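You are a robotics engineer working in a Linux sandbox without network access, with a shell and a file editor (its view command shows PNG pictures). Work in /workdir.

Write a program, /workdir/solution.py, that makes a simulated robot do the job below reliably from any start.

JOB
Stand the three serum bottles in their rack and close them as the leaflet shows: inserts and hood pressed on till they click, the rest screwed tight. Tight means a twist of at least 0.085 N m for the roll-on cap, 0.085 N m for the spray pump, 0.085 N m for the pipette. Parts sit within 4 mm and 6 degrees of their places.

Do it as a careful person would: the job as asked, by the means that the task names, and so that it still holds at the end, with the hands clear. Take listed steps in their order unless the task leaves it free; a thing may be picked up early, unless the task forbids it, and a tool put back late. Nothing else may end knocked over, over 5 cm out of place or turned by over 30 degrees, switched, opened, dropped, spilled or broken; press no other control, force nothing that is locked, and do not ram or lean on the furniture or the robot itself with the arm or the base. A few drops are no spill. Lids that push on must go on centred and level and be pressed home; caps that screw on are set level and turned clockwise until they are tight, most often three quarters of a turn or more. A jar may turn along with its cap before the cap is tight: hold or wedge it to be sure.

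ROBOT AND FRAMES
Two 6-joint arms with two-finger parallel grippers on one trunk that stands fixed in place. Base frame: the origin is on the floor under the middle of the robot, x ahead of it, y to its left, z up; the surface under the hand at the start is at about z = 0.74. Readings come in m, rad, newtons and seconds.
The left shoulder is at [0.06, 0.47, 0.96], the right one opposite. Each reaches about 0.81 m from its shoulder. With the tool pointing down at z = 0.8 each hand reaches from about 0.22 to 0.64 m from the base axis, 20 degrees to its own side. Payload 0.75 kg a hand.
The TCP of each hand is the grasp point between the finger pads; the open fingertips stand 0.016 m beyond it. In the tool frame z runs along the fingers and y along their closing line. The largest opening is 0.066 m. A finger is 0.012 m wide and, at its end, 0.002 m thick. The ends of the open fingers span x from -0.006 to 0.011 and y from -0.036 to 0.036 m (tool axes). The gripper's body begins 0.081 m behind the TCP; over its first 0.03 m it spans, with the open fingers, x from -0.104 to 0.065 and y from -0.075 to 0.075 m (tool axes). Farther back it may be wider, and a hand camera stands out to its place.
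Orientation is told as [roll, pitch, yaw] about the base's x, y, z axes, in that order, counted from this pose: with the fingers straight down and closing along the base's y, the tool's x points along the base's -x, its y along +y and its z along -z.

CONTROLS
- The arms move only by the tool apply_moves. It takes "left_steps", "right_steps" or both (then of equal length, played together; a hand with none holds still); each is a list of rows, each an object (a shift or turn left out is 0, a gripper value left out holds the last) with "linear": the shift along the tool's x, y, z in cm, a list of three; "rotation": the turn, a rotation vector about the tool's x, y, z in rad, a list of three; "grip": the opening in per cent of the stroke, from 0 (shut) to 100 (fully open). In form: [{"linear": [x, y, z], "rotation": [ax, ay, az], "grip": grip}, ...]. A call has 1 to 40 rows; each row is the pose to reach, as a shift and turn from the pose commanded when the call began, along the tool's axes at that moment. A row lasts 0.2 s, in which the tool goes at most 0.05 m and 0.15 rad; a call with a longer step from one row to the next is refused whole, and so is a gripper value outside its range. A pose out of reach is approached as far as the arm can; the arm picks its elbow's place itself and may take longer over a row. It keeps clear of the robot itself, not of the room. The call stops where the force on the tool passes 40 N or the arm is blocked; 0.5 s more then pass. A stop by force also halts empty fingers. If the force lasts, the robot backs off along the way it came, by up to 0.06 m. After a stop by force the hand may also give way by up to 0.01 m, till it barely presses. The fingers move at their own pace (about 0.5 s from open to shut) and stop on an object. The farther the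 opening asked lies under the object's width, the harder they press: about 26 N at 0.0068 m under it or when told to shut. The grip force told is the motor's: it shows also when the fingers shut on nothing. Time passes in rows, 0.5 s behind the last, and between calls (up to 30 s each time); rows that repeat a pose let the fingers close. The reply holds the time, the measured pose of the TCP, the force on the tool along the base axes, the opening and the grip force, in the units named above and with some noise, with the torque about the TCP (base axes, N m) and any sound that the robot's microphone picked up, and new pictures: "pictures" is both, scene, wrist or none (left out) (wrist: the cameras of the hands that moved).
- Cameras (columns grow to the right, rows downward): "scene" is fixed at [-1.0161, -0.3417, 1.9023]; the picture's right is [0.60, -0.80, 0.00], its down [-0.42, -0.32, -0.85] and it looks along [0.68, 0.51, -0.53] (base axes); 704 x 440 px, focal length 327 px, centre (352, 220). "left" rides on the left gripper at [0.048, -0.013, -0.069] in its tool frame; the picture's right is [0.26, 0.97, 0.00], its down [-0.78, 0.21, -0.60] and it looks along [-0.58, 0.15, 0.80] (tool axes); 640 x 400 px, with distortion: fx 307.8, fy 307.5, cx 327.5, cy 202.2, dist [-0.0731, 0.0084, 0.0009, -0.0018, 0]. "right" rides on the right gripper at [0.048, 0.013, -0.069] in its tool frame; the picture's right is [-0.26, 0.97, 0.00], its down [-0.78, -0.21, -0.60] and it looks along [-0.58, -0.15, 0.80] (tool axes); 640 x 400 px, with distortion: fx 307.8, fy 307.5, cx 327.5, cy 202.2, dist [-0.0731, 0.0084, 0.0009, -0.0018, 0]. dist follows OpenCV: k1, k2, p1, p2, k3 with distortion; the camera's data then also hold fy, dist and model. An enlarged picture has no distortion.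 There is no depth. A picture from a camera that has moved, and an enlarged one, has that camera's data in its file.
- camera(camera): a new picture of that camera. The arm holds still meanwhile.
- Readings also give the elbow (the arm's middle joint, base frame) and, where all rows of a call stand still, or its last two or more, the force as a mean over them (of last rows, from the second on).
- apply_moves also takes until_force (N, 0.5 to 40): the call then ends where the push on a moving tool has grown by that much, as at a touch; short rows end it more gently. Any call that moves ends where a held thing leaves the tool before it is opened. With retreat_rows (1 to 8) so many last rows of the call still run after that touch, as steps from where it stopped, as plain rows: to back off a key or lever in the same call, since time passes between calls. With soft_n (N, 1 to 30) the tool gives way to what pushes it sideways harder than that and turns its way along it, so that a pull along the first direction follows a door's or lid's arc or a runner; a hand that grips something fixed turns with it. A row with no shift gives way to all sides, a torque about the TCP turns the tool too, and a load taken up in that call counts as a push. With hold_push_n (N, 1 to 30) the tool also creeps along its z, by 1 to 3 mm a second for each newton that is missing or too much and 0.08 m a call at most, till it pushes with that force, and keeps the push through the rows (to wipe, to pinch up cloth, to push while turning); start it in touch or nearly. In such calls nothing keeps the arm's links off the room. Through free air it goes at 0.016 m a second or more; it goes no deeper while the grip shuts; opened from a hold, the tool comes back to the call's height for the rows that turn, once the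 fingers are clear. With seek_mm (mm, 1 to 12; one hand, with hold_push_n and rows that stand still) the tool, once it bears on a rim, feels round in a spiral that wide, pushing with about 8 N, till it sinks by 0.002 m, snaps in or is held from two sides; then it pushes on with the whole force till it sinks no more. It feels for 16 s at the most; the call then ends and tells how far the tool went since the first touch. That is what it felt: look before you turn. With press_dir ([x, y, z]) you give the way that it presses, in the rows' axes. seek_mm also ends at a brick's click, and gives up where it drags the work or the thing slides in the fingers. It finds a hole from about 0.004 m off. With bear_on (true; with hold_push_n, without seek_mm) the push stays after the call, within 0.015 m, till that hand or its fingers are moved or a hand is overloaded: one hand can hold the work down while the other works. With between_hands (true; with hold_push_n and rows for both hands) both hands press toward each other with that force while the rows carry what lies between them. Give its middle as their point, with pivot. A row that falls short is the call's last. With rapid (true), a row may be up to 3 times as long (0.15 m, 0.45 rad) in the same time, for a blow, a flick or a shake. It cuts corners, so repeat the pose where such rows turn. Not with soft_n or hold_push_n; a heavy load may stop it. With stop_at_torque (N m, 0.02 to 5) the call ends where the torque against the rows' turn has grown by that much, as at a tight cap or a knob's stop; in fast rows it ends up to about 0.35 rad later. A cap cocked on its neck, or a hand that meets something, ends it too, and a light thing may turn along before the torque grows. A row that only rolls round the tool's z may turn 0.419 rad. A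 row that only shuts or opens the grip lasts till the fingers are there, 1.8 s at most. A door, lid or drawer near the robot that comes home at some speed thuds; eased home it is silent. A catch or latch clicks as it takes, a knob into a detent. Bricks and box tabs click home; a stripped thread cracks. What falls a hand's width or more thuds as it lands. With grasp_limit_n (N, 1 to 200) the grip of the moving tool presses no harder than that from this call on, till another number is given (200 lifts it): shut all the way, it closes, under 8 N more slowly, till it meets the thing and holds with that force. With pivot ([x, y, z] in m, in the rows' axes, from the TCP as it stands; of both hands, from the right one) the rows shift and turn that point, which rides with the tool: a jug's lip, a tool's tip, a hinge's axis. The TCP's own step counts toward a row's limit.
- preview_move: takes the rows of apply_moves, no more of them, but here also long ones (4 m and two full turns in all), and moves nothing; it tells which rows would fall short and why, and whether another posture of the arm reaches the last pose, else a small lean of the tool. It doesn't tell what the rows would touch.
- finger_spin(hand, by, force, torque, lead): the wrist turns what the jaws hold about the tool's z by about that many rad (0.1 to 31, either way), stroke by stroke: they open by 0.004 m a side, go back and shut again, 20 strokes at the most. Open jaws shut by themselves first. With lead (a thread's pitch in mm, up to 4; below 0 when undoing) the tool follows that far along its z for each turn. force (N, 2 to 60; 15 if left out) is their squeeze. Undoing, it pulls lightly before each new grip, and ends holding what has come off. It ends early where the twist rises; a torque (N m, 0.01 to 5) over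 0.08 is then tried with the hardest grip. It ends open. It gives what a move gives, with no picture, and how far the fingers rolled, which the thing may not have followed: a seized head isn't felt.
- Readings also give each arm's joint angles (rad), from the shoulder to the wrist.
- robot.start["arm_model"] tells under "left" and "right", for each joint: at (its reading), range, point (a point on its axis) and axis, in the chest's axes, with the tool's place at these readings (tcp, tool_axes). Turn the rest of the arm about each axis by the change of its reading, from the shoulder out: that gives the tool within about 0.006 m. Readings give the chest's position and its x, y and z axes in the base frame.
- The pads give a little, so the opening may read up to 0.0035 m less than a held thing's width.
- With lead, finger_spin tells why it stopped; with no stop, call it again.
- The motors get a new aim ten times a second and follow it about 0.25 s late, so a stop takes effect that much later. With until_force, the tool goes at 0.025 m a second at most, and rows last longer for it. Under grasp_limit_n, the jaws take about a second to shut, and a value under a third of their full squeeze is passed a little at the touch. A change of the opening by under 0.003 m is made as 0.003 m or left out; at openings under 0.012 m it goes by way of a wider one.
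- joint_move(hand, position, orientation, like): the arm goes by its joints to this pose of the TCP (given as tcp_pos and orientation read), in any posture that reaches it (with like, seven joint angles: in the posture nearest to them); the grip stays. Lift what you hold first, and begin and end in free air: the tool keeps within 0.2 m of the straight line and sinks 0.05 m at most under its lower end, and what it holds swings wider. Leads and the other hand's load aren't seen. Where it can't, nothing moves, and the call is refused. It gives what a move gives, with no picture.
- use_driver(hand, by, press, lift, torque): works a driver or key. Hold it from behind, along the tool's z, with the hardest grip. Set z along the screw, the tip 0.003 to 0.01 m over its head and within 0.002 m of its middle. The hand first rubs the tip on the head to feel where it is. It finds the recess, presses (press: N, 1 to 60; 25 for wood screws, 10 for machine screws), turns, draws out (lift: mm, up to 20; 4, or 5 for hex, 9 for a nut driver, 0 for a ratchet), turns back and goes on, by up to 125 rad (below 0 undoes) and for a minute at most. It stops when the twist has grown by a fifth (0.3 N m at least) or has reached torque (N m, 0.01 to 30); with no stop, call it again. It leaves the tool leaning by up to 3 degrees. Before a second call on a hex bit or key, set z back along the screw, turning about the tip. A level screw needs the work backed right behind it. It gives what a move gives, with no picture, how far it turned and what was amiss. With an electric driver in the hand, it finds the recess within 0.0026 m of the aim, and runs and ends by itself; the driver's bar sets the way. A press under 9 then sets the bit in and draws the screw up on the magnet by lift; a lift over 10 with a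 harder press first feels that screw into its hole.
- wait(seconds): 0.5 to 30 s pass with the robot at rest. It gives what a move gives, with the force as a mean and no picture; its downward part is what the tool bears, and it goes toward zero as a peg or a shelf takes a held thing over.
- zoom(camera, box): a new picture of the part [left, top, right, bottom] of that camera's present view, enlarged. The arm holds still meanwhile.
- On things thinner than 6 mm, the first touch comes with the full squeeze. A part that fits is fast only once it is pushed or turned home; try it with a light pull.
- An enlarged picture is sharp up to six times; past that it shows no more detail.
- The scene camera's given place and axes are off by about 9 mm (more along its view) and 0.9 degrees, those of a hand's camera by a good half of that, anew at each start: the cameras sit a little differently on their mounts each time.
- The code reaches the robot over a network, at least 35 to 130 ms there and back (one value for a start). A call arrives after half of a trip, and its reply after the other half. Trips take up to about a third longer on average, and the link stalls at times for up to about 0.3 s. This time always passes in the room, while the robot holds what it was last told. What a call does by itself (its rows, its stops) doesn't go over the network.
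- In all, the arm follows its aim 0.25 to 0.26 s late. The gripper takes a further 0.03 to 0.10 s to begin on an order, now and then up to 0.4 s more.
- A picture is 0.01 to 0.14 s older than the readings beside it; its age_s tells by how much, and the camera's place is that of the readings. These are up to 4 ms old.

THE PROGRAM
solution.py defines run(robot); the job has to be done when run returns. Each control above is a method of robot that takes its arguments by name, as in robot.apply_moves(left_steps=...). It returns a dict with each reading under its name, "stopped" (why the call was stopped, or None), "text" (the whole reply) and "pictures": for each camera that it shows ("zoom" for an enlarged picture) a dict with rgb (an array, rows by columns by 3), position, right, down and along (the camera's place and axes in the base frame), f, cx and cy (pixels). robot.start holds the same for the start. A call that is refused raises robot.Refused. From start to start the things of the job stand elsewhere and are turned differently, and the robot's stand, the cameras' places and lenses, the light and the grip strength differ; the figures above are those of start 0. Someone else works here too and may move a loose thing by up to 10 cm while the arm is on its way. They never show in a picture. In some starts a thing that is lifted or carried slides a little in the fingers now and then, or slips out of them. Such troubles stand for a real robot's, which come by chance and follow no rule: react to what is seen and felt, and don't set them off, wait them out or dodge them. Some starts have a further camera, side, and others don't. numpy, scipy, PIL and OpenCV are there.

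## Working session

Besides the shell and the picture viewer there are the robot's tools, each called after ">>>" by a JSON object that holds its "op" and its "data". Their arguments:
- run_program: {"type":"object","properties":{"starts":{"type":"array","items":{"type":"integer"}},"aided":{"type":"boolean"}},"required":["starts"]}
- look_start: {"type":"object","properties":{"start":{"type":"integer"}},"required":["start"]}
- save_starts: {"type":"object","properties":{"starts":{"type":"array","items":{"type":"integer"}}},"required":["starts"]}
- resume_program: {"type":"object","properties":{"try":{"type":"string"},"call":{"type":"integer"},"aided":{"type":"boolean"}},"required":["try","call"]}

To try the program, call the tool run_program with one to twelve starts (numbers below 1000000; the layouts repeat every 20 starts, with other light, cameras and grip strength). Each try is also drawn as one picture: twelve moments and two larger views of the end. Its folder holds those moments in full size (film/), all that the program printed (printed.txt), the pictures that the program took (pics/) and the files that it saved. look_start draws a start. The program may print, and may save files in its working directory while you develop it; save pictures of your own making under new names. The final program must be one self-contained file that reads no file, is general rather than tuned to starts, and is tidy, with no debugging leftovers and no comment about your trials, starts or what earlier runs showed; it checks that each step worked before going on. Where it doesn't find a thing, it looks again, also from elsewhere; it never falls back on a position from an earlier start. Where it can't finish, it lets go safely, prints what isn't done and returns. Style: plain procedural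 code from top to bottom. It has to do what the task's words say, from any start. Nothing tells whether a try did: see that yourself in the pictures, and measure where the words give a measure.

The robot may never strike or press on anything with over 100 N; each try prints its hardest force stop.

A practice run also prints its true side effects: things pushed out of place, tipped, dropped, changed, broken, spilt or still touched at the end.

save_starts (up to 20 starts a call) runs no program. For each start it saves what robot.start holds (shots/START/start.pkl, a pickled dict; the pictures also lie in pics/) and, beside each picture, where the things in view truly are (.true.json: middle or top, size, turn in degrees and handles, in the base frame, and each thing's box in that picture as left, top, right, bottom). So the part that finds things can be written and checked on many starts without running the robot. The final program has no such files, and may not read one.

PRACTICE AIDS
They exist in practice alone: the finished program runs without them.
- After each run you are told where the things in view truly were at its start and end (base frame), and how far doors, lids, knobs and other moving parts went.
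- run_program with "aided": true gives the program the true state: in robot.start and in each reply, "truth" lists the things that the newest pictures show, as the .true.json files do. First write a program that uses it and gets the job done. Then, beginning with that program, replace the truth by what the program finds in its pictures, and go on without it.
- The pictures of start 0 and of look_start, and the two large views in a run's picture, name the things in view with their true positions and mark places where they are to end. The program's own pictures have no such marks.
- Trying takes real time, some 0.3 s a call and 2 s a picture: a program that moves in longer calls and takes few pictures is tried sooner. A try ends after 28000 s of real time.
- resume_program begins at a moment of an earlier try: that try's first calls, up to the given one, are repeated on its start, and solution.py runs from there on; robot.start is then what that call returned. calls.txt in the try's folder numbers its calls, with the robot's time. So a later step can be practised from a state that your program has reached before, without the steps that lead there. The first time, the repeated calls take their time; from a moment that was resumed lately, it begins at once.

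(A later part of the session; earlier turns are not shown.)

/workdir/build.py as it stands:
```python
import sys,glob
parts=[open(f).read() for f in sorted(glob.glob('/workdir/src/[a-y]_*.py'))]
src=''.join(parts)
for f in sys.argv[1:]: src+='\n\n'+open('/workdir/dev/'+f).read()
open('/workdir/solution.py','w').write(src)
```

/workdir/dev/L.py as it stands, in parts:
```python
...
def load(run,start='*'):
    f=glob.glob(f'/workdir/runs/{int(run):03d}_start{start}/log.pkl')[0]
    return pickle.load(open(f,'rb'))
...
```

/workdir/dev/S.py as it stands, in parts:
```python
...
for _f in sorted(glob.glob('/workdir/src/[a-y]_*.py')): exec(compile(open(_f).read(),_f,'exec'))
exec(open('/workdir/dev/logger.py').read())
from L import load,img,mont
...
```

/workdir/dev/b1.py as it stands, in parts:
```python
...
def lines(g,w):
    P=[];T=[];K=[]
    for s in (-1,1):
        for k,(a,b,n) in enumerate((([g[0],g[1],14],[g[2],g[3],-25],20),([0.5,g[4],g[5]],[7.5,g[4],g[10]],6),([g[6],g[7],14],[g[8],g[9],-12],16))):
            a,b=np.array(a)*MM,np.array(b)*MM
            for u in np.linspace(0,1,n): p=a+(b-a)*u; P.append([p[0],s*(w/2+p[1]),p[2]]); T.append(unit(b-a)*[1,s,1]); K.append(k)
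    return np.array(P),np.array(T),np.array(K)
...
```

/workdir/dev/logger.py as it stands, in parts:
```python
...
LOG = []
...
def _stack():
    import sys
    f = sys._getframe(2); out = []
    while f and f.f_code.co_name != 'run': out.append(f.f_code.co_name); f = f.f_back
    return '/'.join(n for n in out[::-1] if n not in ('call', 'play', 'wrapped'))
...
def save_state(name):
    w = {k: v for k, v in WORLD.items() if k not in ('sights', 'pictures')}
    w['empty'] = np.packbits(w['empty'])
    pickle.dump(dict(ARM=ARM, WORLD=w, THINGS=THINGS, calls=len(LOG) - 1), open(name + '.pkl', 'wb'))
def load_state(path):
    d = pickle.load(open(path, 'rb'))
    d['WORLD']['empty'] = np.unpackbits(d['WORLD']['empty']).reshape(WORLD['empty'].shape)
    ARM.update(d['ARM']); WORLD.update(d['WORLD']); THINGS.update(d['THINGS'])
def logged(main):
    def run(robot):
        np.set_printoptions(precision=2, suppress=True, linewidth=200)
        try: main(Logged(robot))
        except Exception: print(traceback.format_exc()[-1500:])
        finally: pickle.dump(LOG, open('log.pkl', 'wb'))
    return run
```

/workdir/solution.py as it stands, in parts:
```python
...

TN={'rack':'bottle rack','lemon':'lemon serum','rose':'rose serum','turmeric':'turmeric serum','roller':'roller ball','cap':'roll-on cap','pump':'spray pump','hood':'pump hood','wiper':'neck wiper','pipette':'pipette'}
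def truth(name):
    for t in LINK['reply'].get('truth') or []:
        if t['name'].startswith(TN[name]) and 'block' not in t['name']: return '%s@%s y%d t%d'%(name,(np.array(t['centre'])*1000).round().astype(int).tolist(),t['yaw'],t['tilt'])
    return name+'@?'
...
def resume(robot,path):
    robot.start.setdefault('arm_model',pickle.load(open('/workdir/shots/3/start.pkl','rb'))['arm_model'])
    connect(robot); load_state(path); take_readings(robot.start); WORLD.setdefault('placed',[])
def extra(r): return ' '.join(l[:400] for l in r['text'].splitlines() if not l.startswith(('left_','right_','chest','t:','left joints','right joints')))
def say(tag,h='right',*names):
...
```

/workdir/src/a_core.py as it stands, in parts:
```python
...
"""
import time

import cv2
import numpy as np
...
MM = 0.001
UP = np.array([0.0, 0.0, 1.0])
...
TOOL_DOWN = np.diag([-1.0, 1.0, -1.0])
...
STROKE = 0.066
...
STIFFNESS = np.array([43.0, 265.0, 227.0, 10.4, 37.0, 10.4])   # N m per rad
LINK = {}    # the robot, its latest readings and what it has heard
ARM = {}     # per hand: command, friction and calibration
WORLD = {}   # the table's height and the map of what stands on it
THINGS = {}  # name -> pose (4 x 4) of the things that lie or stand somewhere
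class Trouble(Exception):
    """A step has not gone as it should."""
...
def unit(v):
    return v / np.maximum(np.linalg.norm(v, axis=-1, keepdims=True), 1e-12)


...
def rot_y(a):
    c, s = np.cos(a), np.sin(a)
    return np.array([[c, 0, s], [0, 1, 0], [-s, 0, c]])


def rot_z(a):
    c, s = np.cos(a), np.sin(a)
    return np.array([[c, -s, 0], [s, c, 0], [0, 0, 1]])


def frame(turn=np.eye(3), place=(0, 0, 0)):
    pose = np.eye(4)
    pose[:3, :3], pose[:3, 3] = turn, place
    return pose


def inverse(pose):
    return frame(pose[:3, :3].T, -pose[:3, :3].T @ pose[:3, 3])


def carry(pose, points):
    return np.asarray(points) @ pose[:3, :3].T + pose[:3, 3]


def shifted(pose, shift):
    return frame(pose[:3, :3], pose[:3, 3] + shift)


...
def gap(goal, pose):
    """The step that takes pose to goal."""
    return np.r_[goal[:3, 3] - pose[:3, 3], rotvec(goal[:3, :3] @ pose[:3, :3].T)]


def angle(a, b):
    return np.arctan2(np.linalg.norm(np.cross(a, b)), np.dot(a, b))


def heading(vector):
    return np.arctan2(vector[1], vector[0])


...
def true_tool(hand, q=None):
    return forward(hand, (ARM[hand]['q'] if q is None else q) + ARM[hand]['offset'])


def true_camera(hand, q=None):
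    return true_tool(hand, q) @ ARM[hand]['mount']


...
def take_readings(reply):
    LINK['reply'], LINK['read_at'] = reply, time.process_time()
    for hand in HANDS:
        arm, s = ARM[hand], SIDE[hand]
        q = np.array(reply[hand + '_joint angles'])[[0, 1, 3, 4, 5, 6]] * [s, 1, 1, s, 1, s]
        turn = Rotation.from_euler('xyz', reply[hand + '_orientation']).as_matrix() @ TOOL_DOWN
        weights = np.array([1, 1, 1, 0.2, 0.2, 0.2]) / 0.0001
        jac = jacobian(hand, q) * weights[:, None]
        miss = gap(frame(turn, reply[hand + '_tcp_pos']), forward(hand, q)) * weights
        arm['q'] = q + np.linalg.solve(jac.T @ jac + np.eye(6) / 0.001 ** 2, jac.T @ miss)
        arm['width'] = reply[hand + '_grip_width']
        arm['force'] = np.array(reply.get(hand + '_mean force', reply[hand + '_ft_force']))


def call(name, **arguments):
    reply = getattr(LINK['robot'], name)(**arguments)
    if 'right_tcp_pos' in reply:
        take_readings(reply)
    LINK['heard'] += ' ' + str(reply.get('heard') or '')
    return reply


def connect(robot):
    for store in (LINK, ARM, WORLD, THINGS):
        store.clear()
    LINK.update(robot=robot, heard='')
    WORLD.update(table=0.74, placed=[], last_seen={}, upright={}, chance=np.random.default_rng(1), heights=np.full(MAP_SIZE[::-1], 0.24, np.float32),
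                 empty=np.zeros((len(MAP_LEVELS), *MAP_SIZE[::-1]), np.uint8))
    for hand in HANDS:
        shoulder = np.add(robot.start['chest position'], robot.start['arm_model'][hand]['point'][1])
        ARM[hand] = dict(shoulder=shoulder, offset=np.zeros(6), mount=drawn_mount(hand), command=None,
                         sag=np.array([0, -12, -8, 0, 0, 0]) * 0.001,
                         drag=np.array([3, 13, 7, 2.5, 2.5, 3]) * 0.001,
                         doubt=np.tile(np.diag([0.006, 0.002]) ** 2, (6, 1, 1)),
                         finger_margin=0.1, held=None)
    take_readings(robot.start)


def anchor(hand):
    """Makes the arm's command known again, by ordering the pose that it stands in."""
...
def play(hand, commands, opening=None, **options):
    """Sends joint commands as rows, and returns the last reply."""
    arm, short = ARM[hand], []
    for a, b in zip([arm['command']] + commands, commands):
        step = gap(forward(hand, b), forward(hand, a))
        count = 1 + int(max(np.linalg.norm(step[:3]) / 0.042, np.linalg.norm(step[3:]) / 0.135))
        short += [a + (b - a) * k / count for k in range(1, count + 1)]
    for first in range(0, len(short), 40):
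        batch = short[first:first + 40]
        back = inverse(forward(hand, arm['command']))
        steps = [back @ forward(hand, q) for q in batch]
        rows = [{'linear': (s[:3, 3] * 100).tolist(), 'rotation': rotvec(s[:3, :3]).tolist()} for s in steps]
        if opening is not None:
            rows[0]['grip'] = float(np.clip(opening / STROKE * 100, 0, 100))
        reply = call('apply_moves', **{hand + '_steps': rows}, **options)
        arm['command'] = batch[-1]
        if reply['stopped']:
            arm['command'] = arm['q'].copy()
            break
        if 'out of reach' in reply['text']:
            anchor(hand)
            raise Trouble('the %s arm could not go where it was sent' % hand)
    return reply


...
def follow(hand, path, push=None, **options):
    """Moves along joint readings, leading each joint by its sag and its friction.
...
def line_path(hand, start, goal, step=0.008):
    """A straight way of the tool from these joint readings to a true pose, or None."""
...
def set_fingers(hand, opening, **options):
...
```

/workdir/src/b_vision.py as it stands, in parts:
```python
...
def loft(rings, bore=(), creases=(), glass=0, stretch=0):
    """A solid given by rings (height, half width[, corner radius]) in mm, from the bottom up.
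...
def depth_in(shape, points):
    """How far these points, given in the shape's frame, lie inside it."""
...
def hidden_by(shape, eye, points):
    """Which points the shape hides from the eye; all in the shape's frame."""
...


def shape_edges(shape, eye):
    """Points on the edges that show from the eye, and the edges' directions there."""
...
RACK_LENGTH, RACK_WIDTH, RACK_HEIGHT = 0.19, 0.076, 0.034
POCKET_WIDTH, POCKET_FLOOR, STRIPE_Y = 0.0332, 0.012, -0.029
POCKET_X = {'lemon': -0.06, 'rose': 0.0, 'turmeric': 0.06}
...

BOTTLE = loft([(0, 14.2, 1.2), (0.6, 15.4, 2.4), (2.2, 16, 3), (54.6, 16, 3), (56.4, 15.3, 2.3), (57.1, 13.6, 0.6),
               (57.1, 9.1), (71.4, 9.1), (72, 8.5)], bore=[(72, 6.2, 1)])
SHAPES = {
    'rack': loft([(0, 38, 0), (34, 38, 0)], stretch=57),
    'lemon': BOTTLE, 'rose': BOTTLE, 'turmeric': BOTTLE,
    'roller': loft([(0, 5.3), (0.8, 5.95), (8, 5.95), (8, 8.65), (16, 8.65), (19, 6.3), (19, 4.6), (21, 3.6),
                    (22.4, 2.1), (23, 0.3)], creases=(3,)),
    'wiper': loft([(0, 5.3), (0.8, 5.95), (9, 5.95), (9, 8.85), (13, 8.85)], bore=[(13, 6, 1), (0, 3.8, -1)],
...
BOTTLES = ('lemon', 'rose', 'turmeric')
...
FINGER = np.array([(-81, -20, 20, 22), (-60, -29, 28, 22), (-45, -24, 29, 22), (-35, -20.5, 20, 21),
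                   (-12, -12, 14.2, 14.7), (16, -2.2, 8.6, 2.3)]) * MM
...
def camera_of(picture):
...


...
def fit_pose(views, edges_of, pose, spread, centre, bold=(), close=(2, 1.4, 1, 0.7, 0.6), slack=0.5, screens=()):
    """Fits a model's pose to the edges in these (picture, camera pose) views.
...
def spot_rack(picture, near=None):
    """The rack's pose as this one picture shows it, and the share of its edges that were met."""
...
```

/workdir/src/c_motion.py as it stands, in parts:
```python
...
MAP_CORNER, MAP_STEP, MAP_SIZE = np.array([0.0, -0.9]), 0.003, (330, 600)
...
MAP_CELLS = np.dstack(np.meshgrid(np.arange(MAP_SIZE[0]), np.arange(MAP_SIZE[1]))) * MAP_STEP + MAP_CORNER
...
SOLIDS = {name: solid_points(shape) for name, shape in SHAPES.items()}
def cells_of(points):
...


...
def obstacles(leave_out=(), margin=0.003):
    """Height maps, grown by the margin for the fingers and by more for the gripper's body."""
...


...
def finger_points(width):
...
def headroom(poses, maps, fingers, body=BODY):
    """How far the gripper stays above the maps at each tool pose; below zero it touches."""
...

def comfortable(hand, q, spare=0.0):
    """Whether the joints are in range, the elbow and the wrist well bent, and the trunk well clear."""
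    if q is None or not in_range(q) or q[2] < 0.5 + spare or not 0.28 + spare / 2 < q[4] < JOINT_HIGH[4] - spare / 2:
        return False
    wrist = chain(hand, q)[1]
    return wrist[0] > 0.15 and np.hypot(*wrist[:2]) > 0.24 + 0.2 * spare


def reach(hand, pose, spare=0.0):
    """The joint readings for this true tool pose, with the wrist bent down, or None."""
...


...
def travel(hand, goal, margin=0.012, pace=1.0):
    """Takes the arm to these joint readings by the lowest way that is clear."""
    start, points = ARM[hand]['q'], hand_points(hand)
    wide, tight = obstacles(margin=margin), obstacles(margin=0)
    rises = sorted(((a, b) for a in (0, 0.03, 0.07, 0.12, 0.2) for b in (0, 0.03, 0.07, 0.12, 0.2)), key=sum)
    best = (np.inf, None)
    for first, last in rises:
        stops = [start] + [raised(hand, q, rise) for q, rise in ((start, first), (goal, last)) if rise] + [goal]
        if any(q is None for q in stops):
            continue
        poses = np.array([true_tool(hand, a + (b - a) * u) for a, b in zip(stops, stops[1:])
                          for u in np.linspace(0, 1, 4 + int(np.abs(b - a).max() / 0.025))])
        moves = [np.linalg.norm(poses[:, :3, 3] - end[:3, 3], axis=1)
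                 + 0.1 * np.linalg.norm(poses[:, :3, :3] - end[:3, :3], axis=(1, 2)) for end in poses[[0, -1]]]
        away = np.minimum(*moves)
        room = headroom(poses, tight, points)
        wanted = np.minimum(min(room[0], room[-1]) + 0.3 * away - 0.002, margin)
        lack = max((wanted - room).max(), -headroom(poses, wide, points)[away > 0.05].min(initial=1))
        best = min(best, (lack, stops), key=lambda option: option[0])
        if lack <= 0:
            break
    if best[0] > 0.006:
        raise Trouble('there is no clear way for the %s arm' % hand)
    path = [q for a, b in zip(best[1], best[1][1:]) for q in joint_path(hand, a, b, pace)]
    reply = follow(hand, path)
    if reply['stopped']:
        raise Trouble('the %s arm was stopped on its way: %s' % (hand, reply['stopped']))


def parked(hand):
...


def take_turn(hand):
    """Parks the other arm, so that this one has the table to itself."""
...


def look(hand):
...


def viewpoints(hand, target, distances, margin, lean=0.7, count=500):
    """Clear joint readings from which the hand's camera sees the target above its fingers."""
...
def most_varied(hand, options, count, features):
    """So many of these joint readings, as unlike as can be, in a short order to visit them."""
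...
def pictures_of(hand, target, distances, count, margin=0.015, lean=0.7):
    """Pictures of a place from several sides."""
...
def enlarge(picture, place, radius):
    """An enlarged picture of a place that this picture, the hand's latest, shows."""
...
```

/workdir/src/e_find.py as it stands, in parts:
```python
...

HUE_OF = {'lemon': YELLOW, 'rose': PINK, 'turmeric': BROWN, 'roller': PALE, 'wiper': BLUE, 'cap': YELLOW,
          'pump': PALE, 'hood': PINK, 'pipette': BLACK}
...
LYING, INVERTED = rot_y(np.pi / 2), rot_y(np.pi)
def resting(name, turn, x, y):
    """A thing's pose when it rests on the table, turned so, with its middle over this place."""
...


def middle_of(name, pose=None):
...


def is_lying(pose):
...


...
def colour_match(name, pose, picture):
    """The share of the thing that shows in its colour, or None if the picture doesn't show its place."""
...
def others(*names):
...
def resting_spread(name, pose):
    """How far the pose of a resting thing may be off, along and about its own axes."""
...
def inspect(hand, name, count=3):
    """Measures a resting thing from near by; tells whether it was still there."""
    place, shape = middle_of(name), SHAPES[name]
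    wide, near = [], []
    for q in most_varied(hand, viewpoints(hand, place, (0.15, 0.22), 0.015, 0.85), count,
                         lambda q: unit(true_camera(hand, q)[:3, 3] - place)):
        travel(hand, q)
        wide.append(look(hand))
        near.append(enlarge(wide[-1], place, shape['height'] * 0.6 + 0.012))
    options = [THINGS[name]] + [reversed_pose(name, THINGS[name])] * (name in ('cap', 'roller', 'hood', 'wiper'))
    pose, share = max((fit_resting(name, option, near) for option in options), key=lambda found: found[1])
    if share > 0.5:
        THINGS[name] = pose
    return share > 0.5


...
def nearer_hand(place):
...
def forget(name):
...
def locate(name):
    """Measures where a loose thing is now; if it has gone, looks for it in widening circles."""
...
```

```bash
cd /workdir; python3 - <<'EOF'
def sub(p,*pairs):
    s=open(p).read()
    for a,b in pairs:
        assert s.count(a)==1,(p,a,s.count(a))
        s=s.replace(a,b)
    open(p,'w').write(s)
sub('src/b_vision.py',("""BOTTLE = loft([(0, 14.2, 1.2), (0.6, 15.4, 2.4), (2.2, 16, 3), (54.6, 16, 3), (56.4, 15.3, 2.3), (57.1, 13.6, 0.6),
               (57.1, 9.1), (71.4, 9.1), (72, 8.5)], bore=[(72, 6.2, 1)])""",
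"""BOTTLE = loft([(0, 14.2, 1.8), (0.6, 15.4, 3), (2.2, 16, 3.6), (52.8, 16, 3.6), (54.05, 15.67, 3.27), (54.97, 14.75, 2.35),
               (55.3, 13.5, 1.1), (55.3, 9.12), (71.4, 9.12), (72, 8.5)], bore=[(72, 6.2, 1)])"""))
sub('src/a_core.py',("""    reply = getattr(LINK['robot'], name)(**arguments)
""","""    try:
        reply = getattr(LINK['robot'], name)(**arguments)
    except LINK['robot'].Refused as refusal:
        raise Trouble('the robot refused %s: %s' % (name, refusal))
"""),
("""    WORLD.update(table=0.74, placed=[], last_seen={}, upright={}, chance=np.random.default_rng(1), heights=np.full(MAP_SIZE[::-1], 0.24, np.float32),
""","""    WORLD.update(table=0.74, placed=[], last_seen={}, chance=np.random.default_rng(1),
                 heights=np.full(MAP_SIZE[::-1], 0.24, np.float32),
"""),
("""    LINK['reply'], LINK['read_at'] = reply, time.process_time()
""","""    LINK['reply'] = reply
"""),("import time\n\n",""),
("""        arm['force'] = np.array(reply.get(hand + '_mean force', reply[hand + '_ft_force']))
""","""        arm['force'] = np.array(reply.get(hand + '_mean force', reply[hand + '_ft_force']))  # debug
"""),
("""        arm['command'] = batch[-1]
        if reply['stopped']:
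            arm['command'] = arm['q'].copy()
            break
""","""        arm['command'] = arm['q'].copy() if reply['stopped'] else batch[-1]
        if arm['held'] and arm['width'] < arm['held_width'] - 5 * MM:
            name, arm['held'] = arm['held'], None
            WORLD['last_seen'][name] = true_tool(hand)[:2, 3]
            raise Trouble('the %s has slipped out of the fingers' % name)
        if reply['stopped']:
            note('stopped', reply['stopped'])
            break
"""))
sub('src/c_motion.py',("""        best = min(best, (lack, stops), key=lambda option: option[0])
""","""        between = np.minimum(*(np.linalg.norm(poses[:, :2, 3] - end[:2, 3], axis=1) for end in poses[[0, -1]])) > 0.04
        if (poses[between, 2, :3] @ points.T + poses[between, 2, 3:]).min(initial=9) < WORLD['table'] + CRUISE:
            lack = max(lack, 0.001)
        best = min(best, (lack, stops), key=lambda option: option[0])
"""),("""def comfortable(hand""","""CRUISE = 0.08   # the height at which the hand crosses the table, in case a thing has been moved


def comfortable(hand"""))
sub('src/e_find.py',("""    if share > 0.5:
        THINGS[name] = pose
    return share > 0.5
""","""    match = max((colour_match(name, pose, picture) or 0 for picture in wide), default=0)
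    note('inspect', name, share, match, pose)
    if share > 0.5 and match > 0.25:
        THINGS[name] = pose
    return share > 0.5 and match > 0.25
"""))
EOF
cat > src/f_handle.py <<'EOF'


# ------------------------------------------------------------ fine movement

def slide(hand, goal, step=0.008, **options):
    """Moves the tool in a straight line to a true pose."""
    path = line_path(hand, ARM[hand]['q'], goal, step)
    if path is None:
        raise Trouble('the %s arm cannot reach there in a straight line' % hand)
    stopped = follow(hand, path, **options)['stopped']
    if stopped:
        raise Trouble('the %s arm was stopped: %s' % (hand, stopped))


def settle(hand, goal, point=(0, 0, 0), within=0.6 * MM, tries=10):
    """Edges the tool to a true pose, until this point of it is as near as asked."""
    for attempt in range(tries):
        tool = true_tool(hand)
        miss = np.linalg.norm((carry(goal, point) - carry(tool, point)) * [1, 1, 0.4])
        if miss < within * (1 + attempt / tries) and np.linalg.norm(gap(goal, tool)[3:]) < 0.02:
            return
        slide(hand, goal)


def lower(hand, goal, most):
    """Lets the tool straight down to a true pose, or till it bears with this force; gives the height left."""
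    push = 0
    while True:
        left = true_tool(hand)[2, 3] - goal[2, 3]
        if left < 0.7 * MM or push > most:
            return left
        slide(hand, shifted(goal, UP * max(left - 0.004, -MM)), push=push)
        push = push + 1.5 if true_tool(hand)[2, 3] - goal[2, 3] > left - 0.7 * MM else max(push - 1.5, 0)


def relax(hand):
    """Stops pushing."""
    follow(hand, [ARM[hand]['q']], push=0)


# ------------------------------------------------------------ taking hold

# How each thing is held (mm): the height of the grasp on its axis, how far the fingertips reach past
# that point, and the thing's width there.
HOLDS = {'lemon': (49, 14, 32), 'rose': (49, 14, 32), 'turmeric': (49, 14, 32), 'roller': (13.5, 6, 17.3),
         'wiper': (11, 3.2, 17.7), 'cap': (21, 11, 25), 'pump': (56, 8, 25.1), 'hood': (17, 11, 23.2),
         'pipette': (57.5, 8, 24.9)}
FINGER_ROOM = 0.006
PAD_DEPTH = 0.007
APPROACH = 0.045


def grasp(name, tilt, roll=None):
    """The tool's pose in a thing's frame, tilted from its axis with the camera's side toward its top.

    With roll the grasp is shallow enough to take the thing lying, with the hand rolled so far about it.
    """
    height, past, width = np.array(HOLDS[name]) * MM
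    past = min(past, PAD_DEPTH / max(abs(np.sin(tilt)), 0.1))
    if roll is not None:
        spare = width / 2 - 1.6 * MM - (width / 2 + FINGER_ROOM + FINGER[-1, 3]) * np.sin(roll)
        past = min(past, (spare / np.cos(roll) - 5.4 * MM * abs(np.cos(tilt))) / abs(np.sin(tilt)))
    turn = rot_y(tilt) @ TOOL_DOWN
    return frame(turn, UP * height - turn @ [3 * MM, 0, 0.016 - past]) if past > 2.2 * MM else None


def grasps(name, pose, steepest=180):
    """The grasps that suit a thing which rests in this pose, each with a mark against a shallow one."""
    if is_lying(pose):
        tilts = (45, 50, 55, 60, 65, 72, 80, 90, 100, 107, 114, 121, 128, 135)
        rolls = (0,) if name in BOTTLES else (0, 0.15, 0.3)
    else:
        tilts, rolls = (0, 9, 17, 24, 31, 38, 45) if pose[2, 2] > 0 else (135,), (None,)
    found = [(2 * (roll or 0), grasp(name, np.radians(tilt), roll)) for roll in rolls
             for tilt in sorted({s * t for t in tilts for s in (1, -1) if t <= steepest})]
    return [(mark, hold) for mark, hold in found if hold is not None]


def opening_for(name):
    return HOLDS[name][2] * MM + 2 * FINGER_ROOM


def backed_off(pose, distance):
    return shifted(pose, -pose[:3, 2] * distance)


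def strain(hand, q):
    """How awkward a posture is."""
    tool = true_tool(hand, q)
    return (angle(tool[:3, 2], -UP) + 0.3 * abs(q[3]) + 0.15 * abs(q[5])
            + 2 * max(0.9 - q[2], 0) + 2 * max(0.55 - q[4], 0))


def best_stance(hand, name, pose, hold, maps, lift):
    """The best way to hold a thing at this pose, so that the hand can leave backward and upward.

    Gives its strain and the thing's pose, spun about its axis to suit; or infinity and None.
    """
    spins = np.arange(0, 2 * np.pi, np.pi / 2 if name in BOTTLES else np.pi / 12)
    level = 0
    if is_lying(pose):
        pose = pose @ frame(rot_z(heading(-pose[2])))
        level = max(resting(name, pose[:3, :3], 0, 0)[2, 3] - pose[2, 3], 0)
        spins = np.add.outer((0, np.pi), (0,) if name in BOTTLES else (0, 0.15, -0.15, 0.3, -0.3)).ravel()
    fingers, found = finger_points(opening_for(name)), []
    for spin in spins:
        spun = pose @ frame(rot_z(spin))
        q = reach(hand, spun @ hold, 0.06) if (spun @ hold)[2, 2] < -0.35 else None
        if q is not None:
            found.append((strain(hand, q) + abs((spun @ hold)[2, 1]), spun))
    best = (np.inf, None)
    for cost, spun in sorted(found, key=lambda option: option[0]):
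        tool = shifted(spun @ hold, UP * level)
        ways = [tool, backed_off(tool, 0.02), backed_off(tool, APPROACH), shifted(tool, UP * lift)]
        if cost < best[0] and all(reach(hand, way, 0.03) is not None for way in ways[2:]):
            rooms = [headroom(ways, heights, fingers).min() for heights in maps]
            if rooms[0] > 0 and cost + 0.4 * (rooms[1] < 0) < best[0]:
                best = (cost + 0.4 * (rooms[1] < 0), spun)
    return best


def maps_without(*names):
    """The obstacles but for these things, with the least margin and with a generous one."""
    return obstacles(names, 0.003), obstacles(names, 0.009)


def held_things():
    return [(SHAPES[arm['held']], true_tool(hand) @ arm['grip']) for hand, arm in ARM.items() if arm['held']]


def measure_held(hand, picture):
    """Measures how the held thing sits in the fingers, where it may have slid or tipped."""
    arm = ARM[hand]
    name = arm['held']
    shape, centre = SHAPES[name], UP * HOLDS[name][0] * MM
    near = enlarge(picture, middle_of(name, true_tool(hand) @ arm['grip']), (shape['height'] - shape['glass']) / 2 + 0.01)
    trials = [(near, (), 0), (near, (4, 2), 0)] + [(picture, (8, 4, 2), tip) for tip in (0, 0.25, -0.25, 0.5, -0.5)]
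    best = (None, 0.4)
    for view, bold, tip in trials:
        grip = arm['grip'] @ frame(rot_y(tip), centre - rot_y(tip) @ centre)
        for seen, rounds in ((view, bold), (near, ())):
            grip, share = fit_pose([(seen, arm['mount'])], lambda eye: shape_edges(shape, eye), grip,
                                   [0.004, 0.0005, 0.004, 0.012, 0.12, 0.012], centre,
                                   bold=rounds, close=(1.4, 0.8, 0.5, 0.35), slack=0)
        if share > best[1] + 0.02:
            best = (grip, share)
        if best[1] > 0.8:
            break
    note('held', name, arm['width'] * 1000, best[1], best[0] is not None and gap(best[0] @ frame(place=centre), arm['grip'] @ frame(place=centre))[[0, 1, 2, 4]] * 1000)
    if best[0] is None:
        raise Trouble('the %s cannot be made out in the fingers' % name)
    arm['grip'] = best[0]


def pick(hand, name, hold):
    """Takes a resting thing with this grasp, and lifts it."""
    arm, shape = ARM[hand], SHAPES[name]
    take_turn(hand)
    _, pose = best_stance(hand, name, THINGS[name], hold, maps_without(name), 0.03)
    if pose is None:
        raise Trouble('the %s cannot be reached' % name)
    set_fingers(hand, opening_for(name))
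    travel(hand, reach(hand, backed_off(pose @ hold, APPROACH)))
    for distance in (0.024, 0.004):
        picture = look(hand)
        pose, share = fit_pose([(picture, camera_of(picture))], lambda eye: shape_edges(shape, eye), pose,
                               resting_spread(name, pose) / 2, shape['middle'], bold=(3,), screens=others(name))
        note('approach', name, share, pose)
        if share < 0.45:
            raise Trouble('the %s is no longer where it was' % name)
        slide(hand, backed_off(pose @ hold, distance))
    settle(hand, pose @ hold, within=0.9 * MM)
    set_fingers(hand, 0, grasp_limit_n=200)
    if abs(arm['width'] + MM - HOLDS[name][2] * MM) > 3 * MM:
        set_fingers(hand, opening_for(name))
        raise Trouble('the fingers missed the %s' % name)
    forget(name)
    arm.update(held=name, held_width=arm['width'], grip=inverse(true_tool(hand)) @ pose, upright=pose[2, 2] > 0.7)
    arm['grip'][1, 3] -= carry(arm['grip'], UP * HOLDS[name][0] * MM)[1]
    slide(hand, shifted(pose @ hold, UP * 0.03))
    measure_held(hand, look(hand))


def let_go(hand):
    """Opens the fingers and draws them back."""
    arm = ARM[hand]
    name, arm['held'] = arm['held'], None
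    tool = true_tool(hand)
    relax(hand)
    set_fingers(hand, opening_for(name))
    slide(hand, backed_off(tool, APPROACH))
EOF
cat > src/g_steps.py <<'EOF'


# ------------------------------------------------------- where things belong

ORDER = ('rose', 'lemon', 'turmeric', 'roller', 'wiper', 'cap', 'pump', 'hood', 'pipette')
BOTTLE_OF = {'roller': 'lemon', 'cap': 'lemon', 'pump': 'rose', 'hood': 'rose', 'wiper': 'turmeric',
             'pipette': 'turmeric', **{name: name for name in BOTTLES}}
# Each part's height on its bottle when it is home, and how much higher it lies while it is loose (mm).
HOMES = {'roller': (64, 1.5), 'wiper': (63, 1.5), 'cap': (58, 6), 'pump': (12, 6), 'hood': (75.9, 1.5),
         'pipette': (12, 6), **{name: (0, 0) for name in BOTTLES}}
# How far above its home each thing is where it may catch on a rim, and last where it is safely in (mm).
ENTRIES = {'roller': (8, 5.5), 'wiper': (9, 6.5), 'cap': (29, 22, 9.5), 'pump': (60, 14.5, 9.5),
           'hood': (21.6, 6.8, 4.3), 'pipette': (64, 17.3, 9.5), **{name: (22, 19) for name in BOTTLES}}
HOVER = 0.014
SEARCH = [np.zeros(3)] * 2 + [rot_z(a) @ [r * MM, 0, 0] for r in (1.3, 2.6) for a in np.radians([0, 180, 60, 240, 120, 300])]


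def home(name):
    """The pose in which a thing is to end."""
    if name in BOTTLES:
        return THINGS['rack'] @ frame(place=(POCKET_X[name], 0, POCKET_FLOOR))
    return frame(THINGS['rack'][:3, :3], carry(THINGS[BOTTLE_OF[name]], UP * HOMES[name][0] * MM))


def stack(name):
    """The things that stand in the same pocket as this one is to, from the bottle up."""
    return [other for other in WORLD['placed'] if BOTTLE_OF[other] == BOTTLE_OF[name]]


def move_things(names, pose):
    """Gives the first of these things a new pose, and lets the others go along."""
    change = pose @ inverse(THINGS[names[0]])
    for name in names:
        THINGS[name] = change @ THINGS[name]


def stack_edges(names, eye):
    """The edges of things that sit on one another, in the frame of the first."""
    shapes = [(SHAPES[name], inverse(THINGS[name]) @ THINGS[names[0]]) for name in names]
    edges = []
    for shape, back in shapes:
        points, runs = shape_edges(shape, carry(back, eye))
        points, runs = carry(inverse(back), points), runs @ back[:3, :3]
        for other, into in shapes:
            if into is not back:
                shows = ~hidden_by(other, carry(into, eye), carry(into, points))
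                points, runs = points[shows], runs[shows]
        edges.append((points, runs))
    return np.vstack([points for points, _ in edges]), np.vstack([runs for _, runs in edges])


def levelled(pose, height):
    return frame(rot_z(heading(pose[:3, 0])), np.r_[pose[:2, 3], height])


def refit_rack(picture):
    """Measures the rack as this picture shows it; tells whether it did show."""
    pose, share = fit_pose([(picture, camera_of(picture))], rack_edges, levelled(THINGS['rack'], WORLD['table']),
                           [0.003, 0.003, 0.001, 0, 0, 0.01], UP * RACK_HEIGHT, bold=(6, 3),
                           screens=others('rack') + held_things())
    note('rack', share, gap(pose, THINGS['rack'])[[0, 1, 2, 5]] * 1000)
    if share > 0.55:
        move_things(['rack'] + WORLD['placed'], pose)
    return share > 0.55


def refit_stack(picture, names):
    """Measures the rack, and then a bottle in it with these parts; tells whether either showed."""
    seen = refit_rack(picture)
    if names:
        top = max(carry(THINGS[name], UP * SHAPES[name]['height'])[2] for name in names) - THINGS[names[0]][2, 3]
        centre = UP * (top - 0.012)
        near = enlarge(picture, carry(THINGS[names[0]], centre), 0.028)
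        start = levelled(THINGS[names[0]], home(names[0])[2, 3])
        pose, share = fit_pose([(near, camera_of(near))], lambda eye: stack_edges(names, eye), start,
                               [0.002, 0.002, 0.001, 0, 0, 0.02], centre, bold=(3,), close=(1.4, 1, 0.7, 0.5),
                               slack=0, screens=others(*names) + held_things())
        note('stack', share, (pose[:3, 3] - home(names[0])[:3, 3]) * 1000)
        if share > 0.55 and np.linalg.norm(pose[:3, 3] - home(names[0])[:3, 3]) < 0.007:
            move_things(stack(names[0]), pose)
            seen = True
    return seen


def locate_rack(hand):
    """Looks for the rack from farther off, in case it has been moved."""
    for picture in pictures_of(hand, THINGS['rack'][:3, 3], (0.22, 0.3), 2):
        if refit_rack(picture):
            return
    for picture in pictures_of(hand, THINGS['rack'][:3, 3], (0.33, 0.45), 4):
        pose, share = spot_rack(picture)
        if share > 0.5:
            move_things(['rack'] + WORLD['placed'], levelled(pose, WORLD['table']))
            if refit_rack(picture):
                return
    raise Trouble('the rack was not found')


# ----------------------------------------------------------------- planning

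def ranked(options):
    return sorted((option for option in options if option[0] < np.inf), key=lambda option: option[0])


def stance_at_home(hand, name, hold, maps):
    return best_stance(hand, name, home(name), hold, maps, ENTRIES[name][0] * MM + HOVER)


def finishes_for(name, pose):
    """The hands and grasps that suit a thing resting like this and can put it home, with their strain."""
    maps = maps_without(name, *stack(name))
    return ranked((mark + stance_at_home(hand, name, hold, maps)[0], hand, hold)
                  for hand in HANDS for mark, hold in grasps(name, pose, 65))


def carriers_for(name):
    """The hands and grasps that can lift a thing where it is, with their strain."""
    maps = maps_without(name)
    return ranked((mark + best_stance(hand, name, THINGS[name], hold, maps, 0.03)[0], hand, hold)
                  for hand in HANDS for mark, hold in grasps(name, THINGS[name]))


def best_plan(name, pose, finishes, maps):
    """The least strain with which a thing can go from this pose to its home, the hand and the grasp."""
    best = (np.inf, None, None)
    for cost, hand, hold in finishes:
        if cost < best[0]:
            cost += best_stance(hand, name, pose, hold, maps, 0.03)[0]
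            best = min(best, (cost, hand, hold), key=lambda plan: plan[0])
    return best


def best_relay(name, carriers, upright):
    """The best free place and turn in which to put a thing down, so that it can be taken anew from there.

    carriers lists the (strain, hand, grasp) with which it can be brought. Gives the whole strain, the
    hand, the grasp and the pose.
    """
    chance, maps = WORLD['chance'], maps_without(name)
    room = cv2.distanceTransform(((maps[0][0] == 0) & (WORLD['top'] > 0)).astype(np.uint8), cv2.DIST_L2, 3) * MAP_STEP
    places = MAP_CELLS[(room > 0.025) & (np.abs(MAP_CELLS[..., 1] + 0.1) < 0.45)]
    turn = np.eye(3) if upright else LYING
    finishes = finishes_for(name, frame(turn))[:6] if BOTTLE_OF[name] in WORLD['placed'] + [name] else []
    best = (np.inf, None, None, None)
    for place in chance.permutation(places)[:400]:
        pose = resting(name, rot_z(chance.uniform(0, 2 * np.pi)) @ turn, *place)
        spare = room[cells_of(carry(pose, SOLIDS[name][::7]))].min()
        if spare < 0.015:
            continue
        from_rack = -depth_in(SHAPES['rack'], carry(inverse(THINGS['rack']), np.r_[place, WORLD['table'] + 0.01]))
        cost = min(best_plan(name, pose, finishes, maps)[0], 8) + 20 * max(0.045 - spare, 0) + 20 * max(0.07 - from_rack, 0)
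        for effort, hand, hold in carriers:
            if cost + effort < best[0]:
                whole = cost + effort + best_stance(hand, name, pose, hold, maps, 0.03)[0]
                best = min(best, (whole, hand, hold, pose), key=lambda option: option[0])
    return best


# ------------------------------------------------------- fetching and placing

def lay_down(hand, wish=None):
    """Puts the held thing on the table: in the wished pose if the grip allows it, else at a free place."""
    arm = ARM[hand]
    name, hold, maps = arm['held'], inverse(arm['grip']), maps_without()
    pose = None if wish is None else best_stance(hand, name, wish, hold, maps, 0.03)[1]
    for upright in (arm['upright'], False):
        if pose is None:
            wish = best_relay(name, [(0, hand, hold)], upright)[3]
            pose = None if wish is None else best_stance(hand, name, wish, hold, maps, 0.03)[1]
    if pose is None:
        raise Trouble('the %s cannot be put down as it is held' % name)
    travel(hand, reach(hand, shifted(pose @ hold, UP * 0.03)))
    try:
        measure_held(hand, look(hand))
    except Trouble:
        if not arm['held']:
            raise
    goal = pose @ inverse(arm['grip'])
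    slide(hand, shifted(goal, UP * 0.008))
    lower(hand, shifted(goal, -UP * 0.003), 1)
    THINGS[name] = resting(name, pose[:3, :3], *middle_of(name, true_tool(hand) @ arm['grip'])[:2])
    let_go(hand)


def relay(name, limit=np.inf):
    """Puts a thing down where it is easier to take, if the strain stays under the limit; tells whether it did."""
    whole, hand, hold, place = best_relay(name, carriers_for(name)[:8], THINGS[name][2, 2] > 0.7)
    note('relay', name, whole, hand, place)
    if whole < limit:
        pick(hand, name, hold)
        lay_down(hand, place)
    return whole < limit


def fetch(name):
    """Takes a thing so that it can go to its home, putting it down on the way if need be; gives the hand."""
    for relays in range(4):
        locate(name)
        pose = THINGS[name]
        cost, hand, hold = best_plan(name, pose, finishes_for(name, pose), maps_without(name))
        note('direct', name, cost, hand, hold is not None and np.degrees(np.arctan2(-hold[0, 2], -hold[2, 2])))
        awkward = not relays and cost > (2.6 if is_lying(pose) else 1.5)
        if (hand is None or awkward) and relay(name, cost - 0.4):
            continue
        if hand is not None:
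            pick(hand, name, hold)
            return hand
    raise Trouble('the %s cannot be taken in a way that suits' % name)


def make_way():
    """Moves aside the parts that could no longer be taken once the bottles stand in the rack."""
    for count, name in enumerate(ORDER):
        if name in THINGS and count:
            now = dict(THINGS)
            for earlier in ORDER[:count]:
                THINGS[earlier] = home(earlier)
            later = carriers_for(name)
            THINGS.clear()
            THINGS.update(now)
            if not later and carriers_for(name):
                locate(name)
                relay(name)


def set_on(hand):
    """Lets the held thing into its place, feeling about where it catches on a rim, and lets go of it."""
    arm = ARM[hand]
    name = arm['held']
    *entries, inside = np.array(ENTRIES[name]) * MM

    def tool_at(height, offset=0):
        return shifted(home(name) @ spin, UP * height + offset) @ inverse(arm['grip'])

    def measure():
        picture = look(hand)
        measure_held(hand, picture)
        return refit_stack(picture, stack(name))

    for confirmed in (False, True):
        _, pose = stance_at_home(hand, name, inverse(arm['grip']), maps_without(*stack(name)))
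        if pose is None:
            raise Trouble('the %s cannot be put in its place as it is held' % name)
        spin = inverse(home(name)) @ pose
        travel(hand, reach(hand, tool_at(entries[0] + HOVER)))
        if measure() or confirmed:
            break
        locate_rack(hand)
    LINK['heard'] = ''
    for entry, end in zip(entries, [height + 0.005 for height in entries[1:]] + [0]):
        for offset in SEARCH:
            slide(hand, tool_at(entry + 0.005, offset))
            measure()
            settle(hand, tool_at(entry + 0.002, offset), carry(arm['grip'], UP * (entries[0] - entry)))
            left = end + lower(hand, tool_at(end, offset), 2)
            note('left', name, entry * 1000, offset[:2] * 1000, left * 1000, truth(name), truth(BOTTLE_OF[name]))
            if left < max(end + 0.002, inside):
                break
        else:
            slide(hand, tool_at(entries[0] + HOVER))
            raise Trouble('the %s does not go into its place' % name)
    THINGS[name] = shifted(home(name), UP * left)
    WORLD['placed'].append(name)
    let_go(hand)


def check_seat(hand, name):
    """Measures how a thing sits in its place, and gives its height above its home.

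    One that is not in counts as loose again.
    """
    shape, loose = SHAPES[name], HOMES[name][1] * MM
    views = []
    for q in [None] + most_varied(hand, viewpoints(hand, middle_of(name), (0.13, 0.2), 0.015, 0.9), 2,
                                  lambda q: unit(true_camera(hand, q)[:3, 3] - middle_of(name))):
        if q is not None:
            travel(hand, q)
        picture = look(hand)
        refit_stack(picture, stack(name)[:-1])
        near = enlarge(picture, carry(THINGS[name], UP * (shape['height'] - 0.012)), 0.034)
        views.append((near, camera_of(near)))
        starts = [shifted(home(name), UP * height) for height in {0, loose, ENTRIES[name][-2] * MM, ENTRIES[name][-1] * MM}]
        pose, share = max((fit_pose(views, lambda eye: shape_edges(shape, eye), start,
                                    [0.002, 0.002, 0.003, 0.03, 0.03, 0.03 * (name in BOTTLES)], shape['middle'],
                                    bold=(3,), close=(1.8, 1.2, 0.8, 0.5), screens=others(name)) for start in starts),
                          key=lambda found: found[1])
        miss, tilt = middle_of(name, pose) - middle_of(name, home(name)), angle(pose[:3, 2], UP)
        note('seat', name, share, miss * 1000, np.degrees(tilt), truth(name))
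        if share > 0.6 and np.hypot(*miss[:2]) < 2.5 * MM and -3 * MM < miss[2] < loose + 2.5 * MM and tilt < 0.09:
            THINGS[name] = shifted(home(name), UP * np.clip(miss[2], 0, loose))
            return miss[2]
    WORLD['placed'].remove(name)
    THINGS[name] = pose
    raise Trouble('the %s does not sit in its place' % name)
EOF
cat > src/h_close.py <<'EOF'


# ------------------------------------------------------ pressing and screwing

LEANS = np.radians([0, -10, 10, -16, 16, -22, 22, -28, 28, -34, 34, -40, 40])
PRESS_OPENING = {'roller': 0.0, 'wiper': 0.012, 'hood': 0.006}
BALL_RADIUS = 0.005
PITCH = 0.003
TIGHT = 0.2   # N m; the 0.085 asked for, with room for the friction in the wrist


def come_to(hand, name, hold, clear):
    """Brings the empty hand down to just above this pose in the frame of a part on its bottle."""
    travel(hand, reach(hand, shifted(THINGS[name] @ hold, UP * (clear + 0.02))))
    for height in (clear + 0.008, 0.004):
        if not refit_stack(look(hand), stack(name)):
            locate_rack(hand)
            raise Trouble('the %s was not where it had been' % name)
        slide(hand, shifted(THINGS[name] @ hold, UP * height))


def press(name):
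    """Presses a part home with the fingertips, harder and harder until it clicks; gives the hand."""
    maps, top, options = maps_without(*stack(name)), UP * SHAPES[name]['height'], []
    for lean in LEANS:
        turn = rot_y(lean) @ TOOL_DOWN
        if name == 'roller':
            hold = frame(turn, top - UP * BALL_RADIUS - turn @ [3.2 * MM, 0, 0.016 + BALL_RADIUS])
        else:
            hold = frame(turn, top - turn @ [(3.2 - 5.4 * np.sign(lean)) * MM, 0, 0.016])
        options += [(*best_stance(hand, name, THINGS[name], hold, maps, 0.025), hand, hold) for hand in HANDS]
    if not ranked(options):
        raise Trouble('the %s cannot be reached to press it' % name)
    _, pose, hand, hold = ranked(options)[0]
    hold = inverse(THINGS[name]) @ pose @ hold
    take_turn(hand)
    set_fingers(hand, PRESS_OPENING[name])
    come_to(hand, name, hold, 0.005)
    settle(hand, shifted(THINGS[name] @ hold, UP * 0.004), (0.003, 0, 0.016))
    lower(hand, shifted(THINGS[name] @ hold, -UP * 0.005), 1)
    touch = ARM[hand]['q']
    for push in range(8, 36, 3):
        if 'snap' in LINK['heard'] or follow(hand, [touch], push=push)['stopped']:
            break
    note('pressed', name, hand, np.degrees(angle(hold[:3, 2], -UP)), push, LINK['heard'].strip(), truth(name))
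    relax(hand)
    slide(hand, shifted(THINGS[name] @ hold, UP * 0.025))
    return hand


def plan_strokes(name):
    """The hand that is to screw a part on, its grasp, and the spins at which a stroke begins and ends."""
    heights, fingers = obstacles(stack(name)), finger_points(opening_for(name))
    spins = -np.arange(0, 3 * np.pi, 0.1)
    for lean in LEANS:
        turn = rot_y(lean) @ TOOL_DOWN
        hold = frame(turn, UP * (HOLDS[name][0] + 1) * MM - turn @ [3 * MM * (lean != 0), 0, 0.016 - PAD_DEPTH])
        tools = [home(name) @ frame(rot_z(spin)) @ hold for spin in spins]
        clear = headroom(tools, heights, fingers) > 0
        options = []
        for hand in HANDS:
            costs = np.full(len(spins), np.inf)
            for k in np.flatnonzero(clear):
                q = reach(hand, tools[k], 0.08)
                if q is not None and reach(hand, shifted(tools[k], UP * 0.06), 0.03) is not None:
                    costs[k] = strain(hand, q)
            options += [(costs[k:k + count].max() - 0.1 * count, hand, hold, spins[k], spins[k + count - 1])
                        for count in ((11, 16) if lean else (11, 16, 22, 34)) for k in range(len(spins) - count)]
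        if ranked(options):
            return ranked(options)[0][1:]
    raise Trouble('the %s cannot be reached to screw it on' % name)


def screw(name):
    """Turns a part clockwise about its own axis, stroke by stroke, until it is tight; gives the hand.

    A light grip slips before the twist can do harm. Where the part resists, a firm one tries how tight it is.
    """
    hand, hold, first, last = plan_strokes(name)
    arm, lean = ARM[hand], angle(hold[:3, 2], -UP)
    note('strokes', name, hand, np.degrees(lean), first - last)
    take_turn(hand)
    set_fingers(hand, opening_for(name))
    come_to(hand, name, frame(rot_z(first)) @ hold, SHAPES[name]['height'] - HOLDS[name][0] * MM - 0.006)
    loose, turned = THINGS[name][2, 3] - home(name)[2, 3], 0.0

    def tool_at(spin):
        return shifted(home(name), UP * max(loose - PITCH * turned / (2 * np.pi), 0)) @ frame(rot_z(spin)) @ hold

    def swing(begin, end, **options):
        path = [reach(hand, tool_at(spin)) for spin in np.linspace(begin, end, 2 + int(abs(end - begin) / 0.12))[1:]]
        if any(q is None for q in path) or follow(hand, path, **options)['stopped']:
            raise Trouble('the hand could not turn about the %s' % name)
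        return STIFFNESS[5] * (arm['command'][5] - arm['q'][5] - arm['sag'][5]) / np.cos(lean)

    def stroke(squeeze, end, step, enough, readings):
        nonlocal turned
        settle(hand, tool_at(first), carry(inverse(hold), UP * HOLDS[name][0] * MM), 0.9 * MM, 5)
        set_fingers(hand, 0, grasp_limit_n=squeeze)
        if abs(arm['width'] - HOLDS[name][2] * MM) > 3 * MM:
            raise Trouble('the fingers missed the %s' % name)
        spins, twists = np.linspace(first, end, 1 + int(round((first - end) / step))), [0] * readings
        for before, spin in zip(spins, spins[1:]):
            turned += before - spin
            twists.append(swing(before, spin, push=3))
            if np.mean(twists[-readings:]) > enough:
                break
        note('stroke', turned, ' '.join('%.0f' % (t * 100) for t in twists[readings:]), truth(name, hand), truth(BOTTLE_OF[name])[-9:])
        relax(hand)
        set_fingers(hand, opening_for(name))
        swing(spin, first)
        return np.mean(twists[-readings:]) > enough

    while turned < 8 * np.pi:
        resists = stroke(12, last, 0.4, 0.11 + 0.15 * np.tan(lean), 1)
        due = PITCH * turned / (2 * np.pi) > loose + 0.8 * MM
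        if (resists or due) and stroke(26, first - 0.6, 0.025, TIGHT + 0.1 * np.tan(lean), 3):
            slide(hand, shifted(tool_at(first), UP * 0.045))
            return hand
    raise Trouble('the %s does not get tight' % name)


# ------------------------------------------------------------------ the job

def do_step(name):
    """Puts one thing in its place, makes it fast, and checks that it is."""
    if name in WORLD['placed']:
        hand = nearer_hand(middle_of(name))
        take_turn(hand)
    else:
        hand = fetch(name)
        set_on(hand)
    check_seat(hand, name)
    if name in PRESS_OPENING:
        if 'snap' not in LINK['heard']:
            press(name)
        if 'snap' not in LINK['heard']:
            raise Trouble('the %s has not clicked' % name)
    elif name not in BOTTLES and check_seat(screw(name), name) > 3 * MM:
        raise Trouble('the %s is tight but not down' % name)
    THINGS[name] = home(name)


def free_hands():
    """Puts down what is held, and draws the hands back from whatever they were doing."""
    for hand, arm in ARM.items():
        if arm['command'] is None:
            anchor(hand)
        if np.abs(arm['q'] - parked(hand)).max() > 0.1:
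            relax(hand)
            tool = true_tool(hand)
            if arm['held']:
                way_out = shifted(tool, UP * 0.07)
            else:
                set_fingers(hand, min(arm['width'] + 0.012, STROKE))
                way_out = backed_off(tool, APPROACH)
            if tool[2, 3] < WORLD['table'] + 0.17 and reach(hand, way_out) is not None:
                slide(hand, way_out)
            if arm['held']:
                lay_down(hand)


def persist(tries, action, *arguments):
    """Tries an action until it works, freeing the hands after each mishap; tells whether it did."""
    for attempt in range(tries):
        try:
            if attempt:
                free_hands()
            action(*arguments)
            return True
        except Trouble as trouble:
            print('%s.' % str(trouble).capitalize())
            note('TROUBLE', trouble)
    return False


def withdraw():
    free_hands()
    for hand in HANDS:
        take_turn(hand)


def run(robot):
    connect(robot)
    to_do = list(ORDER)
    if persist(3, take_stock):
        persist(3, make_way)
        while to_do and persist(6, do_step, to_do[0]):
            to_do.pop(0)
    persist(3, withdraw)
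    print('Not done: ' + ', '.join(to_do) if to_do else 'All three bottles stand closed in the rack.')
EOF
cat > dev/xp.py <<'EOF'
TN={'rack':'bottle rack','lemon':'lemon serum','rose':'rose serum','turmeric':'turmeric serum','roller':'roller ball','cap':'roll-on cap','pump':'spray pump','hood':'pump hood','wiper':'neck wiper','pipette':'pipette'}
NOTES=[]
def truth(name,fresh=None):
    if fresh and 'truth' in LINK['reply']: call('camera',camera=fresh)
    for t in LINK['reply'].get('truth') or []:
        if t['name'].startswith(TN[name]) and 'block' not in t['name']: return '%s@%s y%d t%d'%(name[:3],str((np.array(t['centre'])*1000).round().astype(int).tolist()).replace(' ',''),t['yaw'],t['tilt'])
    return ''
def _f(a):
    if isinstance(a,float): return '%.1f'%a if abs(a)>=3 else '%.2f'%a
    if isinstance(a,np.ndarray): return str((a[:3,3]*1000 if a.shape==(4,4) else a).round(1).tolist()).replace(' ','')
    return str(a)
def note(*a):
    NOTES.append(' '.join(['#%d'%(len(LOG)-1)]+[_f(x) for x in a]))
    if LINK.get('loud'): print(NOTES[-1])
def resume(robot,path):
    robot.start.setdefault('arm_model',pickle.load(open('/workdir/shots/3/start.pkl','rb'))['arm_model'])
    connect(robot); load_state(path); take_readings(robot.start)
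def extra(r): return ' '.join(l[:400] for l in r['text'].splitlines() if not l.startswith(('left_','right_','chest','t:','left joints','right joints')))
def say(tag,h='right',*names):
    r=LINK['reply']; note(tag,'z',true_tool(h)[2,3]*1000,'F',ARM[h]['force'],'T',np.array(r[h+'_torque'])*100,'w',ARM[h]['width']*1000,'lag',((ARM[h]['command']-ARM[h]['q']-ARM[h]['sag'])*1000).round(),*[truth(n) for n in names],extra(r))
def resume_at(robot,path,log,i):
    resume(robot,path); st=pickle.load(open(log,'rb'))[i+1][4]
    ARM.update({h:dict(a) for h,a in st['arm'].items()}); THINGS.clear(); THINGS.update(st['things']); WORLD.update(st.get('small',{})); take_readings(robot.start)
EOF
cat > dev/full.py <<'EOF'
_do_step = do_step
def do_step(name):
    note('STEP', name); save_state('st_' + name); _do_step(name)
run = logged(run)
EOF
python3 - <<'EOF'
p='/workdir/dev/logger.py'; s=open(p).read()
s=s.replace("finally: pickle.dump(LOG, open('log.pkl', 'wb'))","finally: pickle.dump(LOG, open('log.pkl', 'wb')); open('notes.txt', 'w').write('\\n'.join(NOTES) + '\\n')")
s=s.replace("while f and f.f_code.co_name != 'run'","while f and f.f_code.co_name not in ('run', 'persist')")
open(p,'w').write(s)
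EOF
python3 build.py logger.py xp.py full.py; python3 -m pyflakes solution.py 2>&1 | head; python3 -c "import solution"; df -h /workdir | tail -1; du -sh runs
```

```text
python3.13: No module named pyflakes
/dev/vda        252G  2.2G   79G   3% /
722M	runs
```

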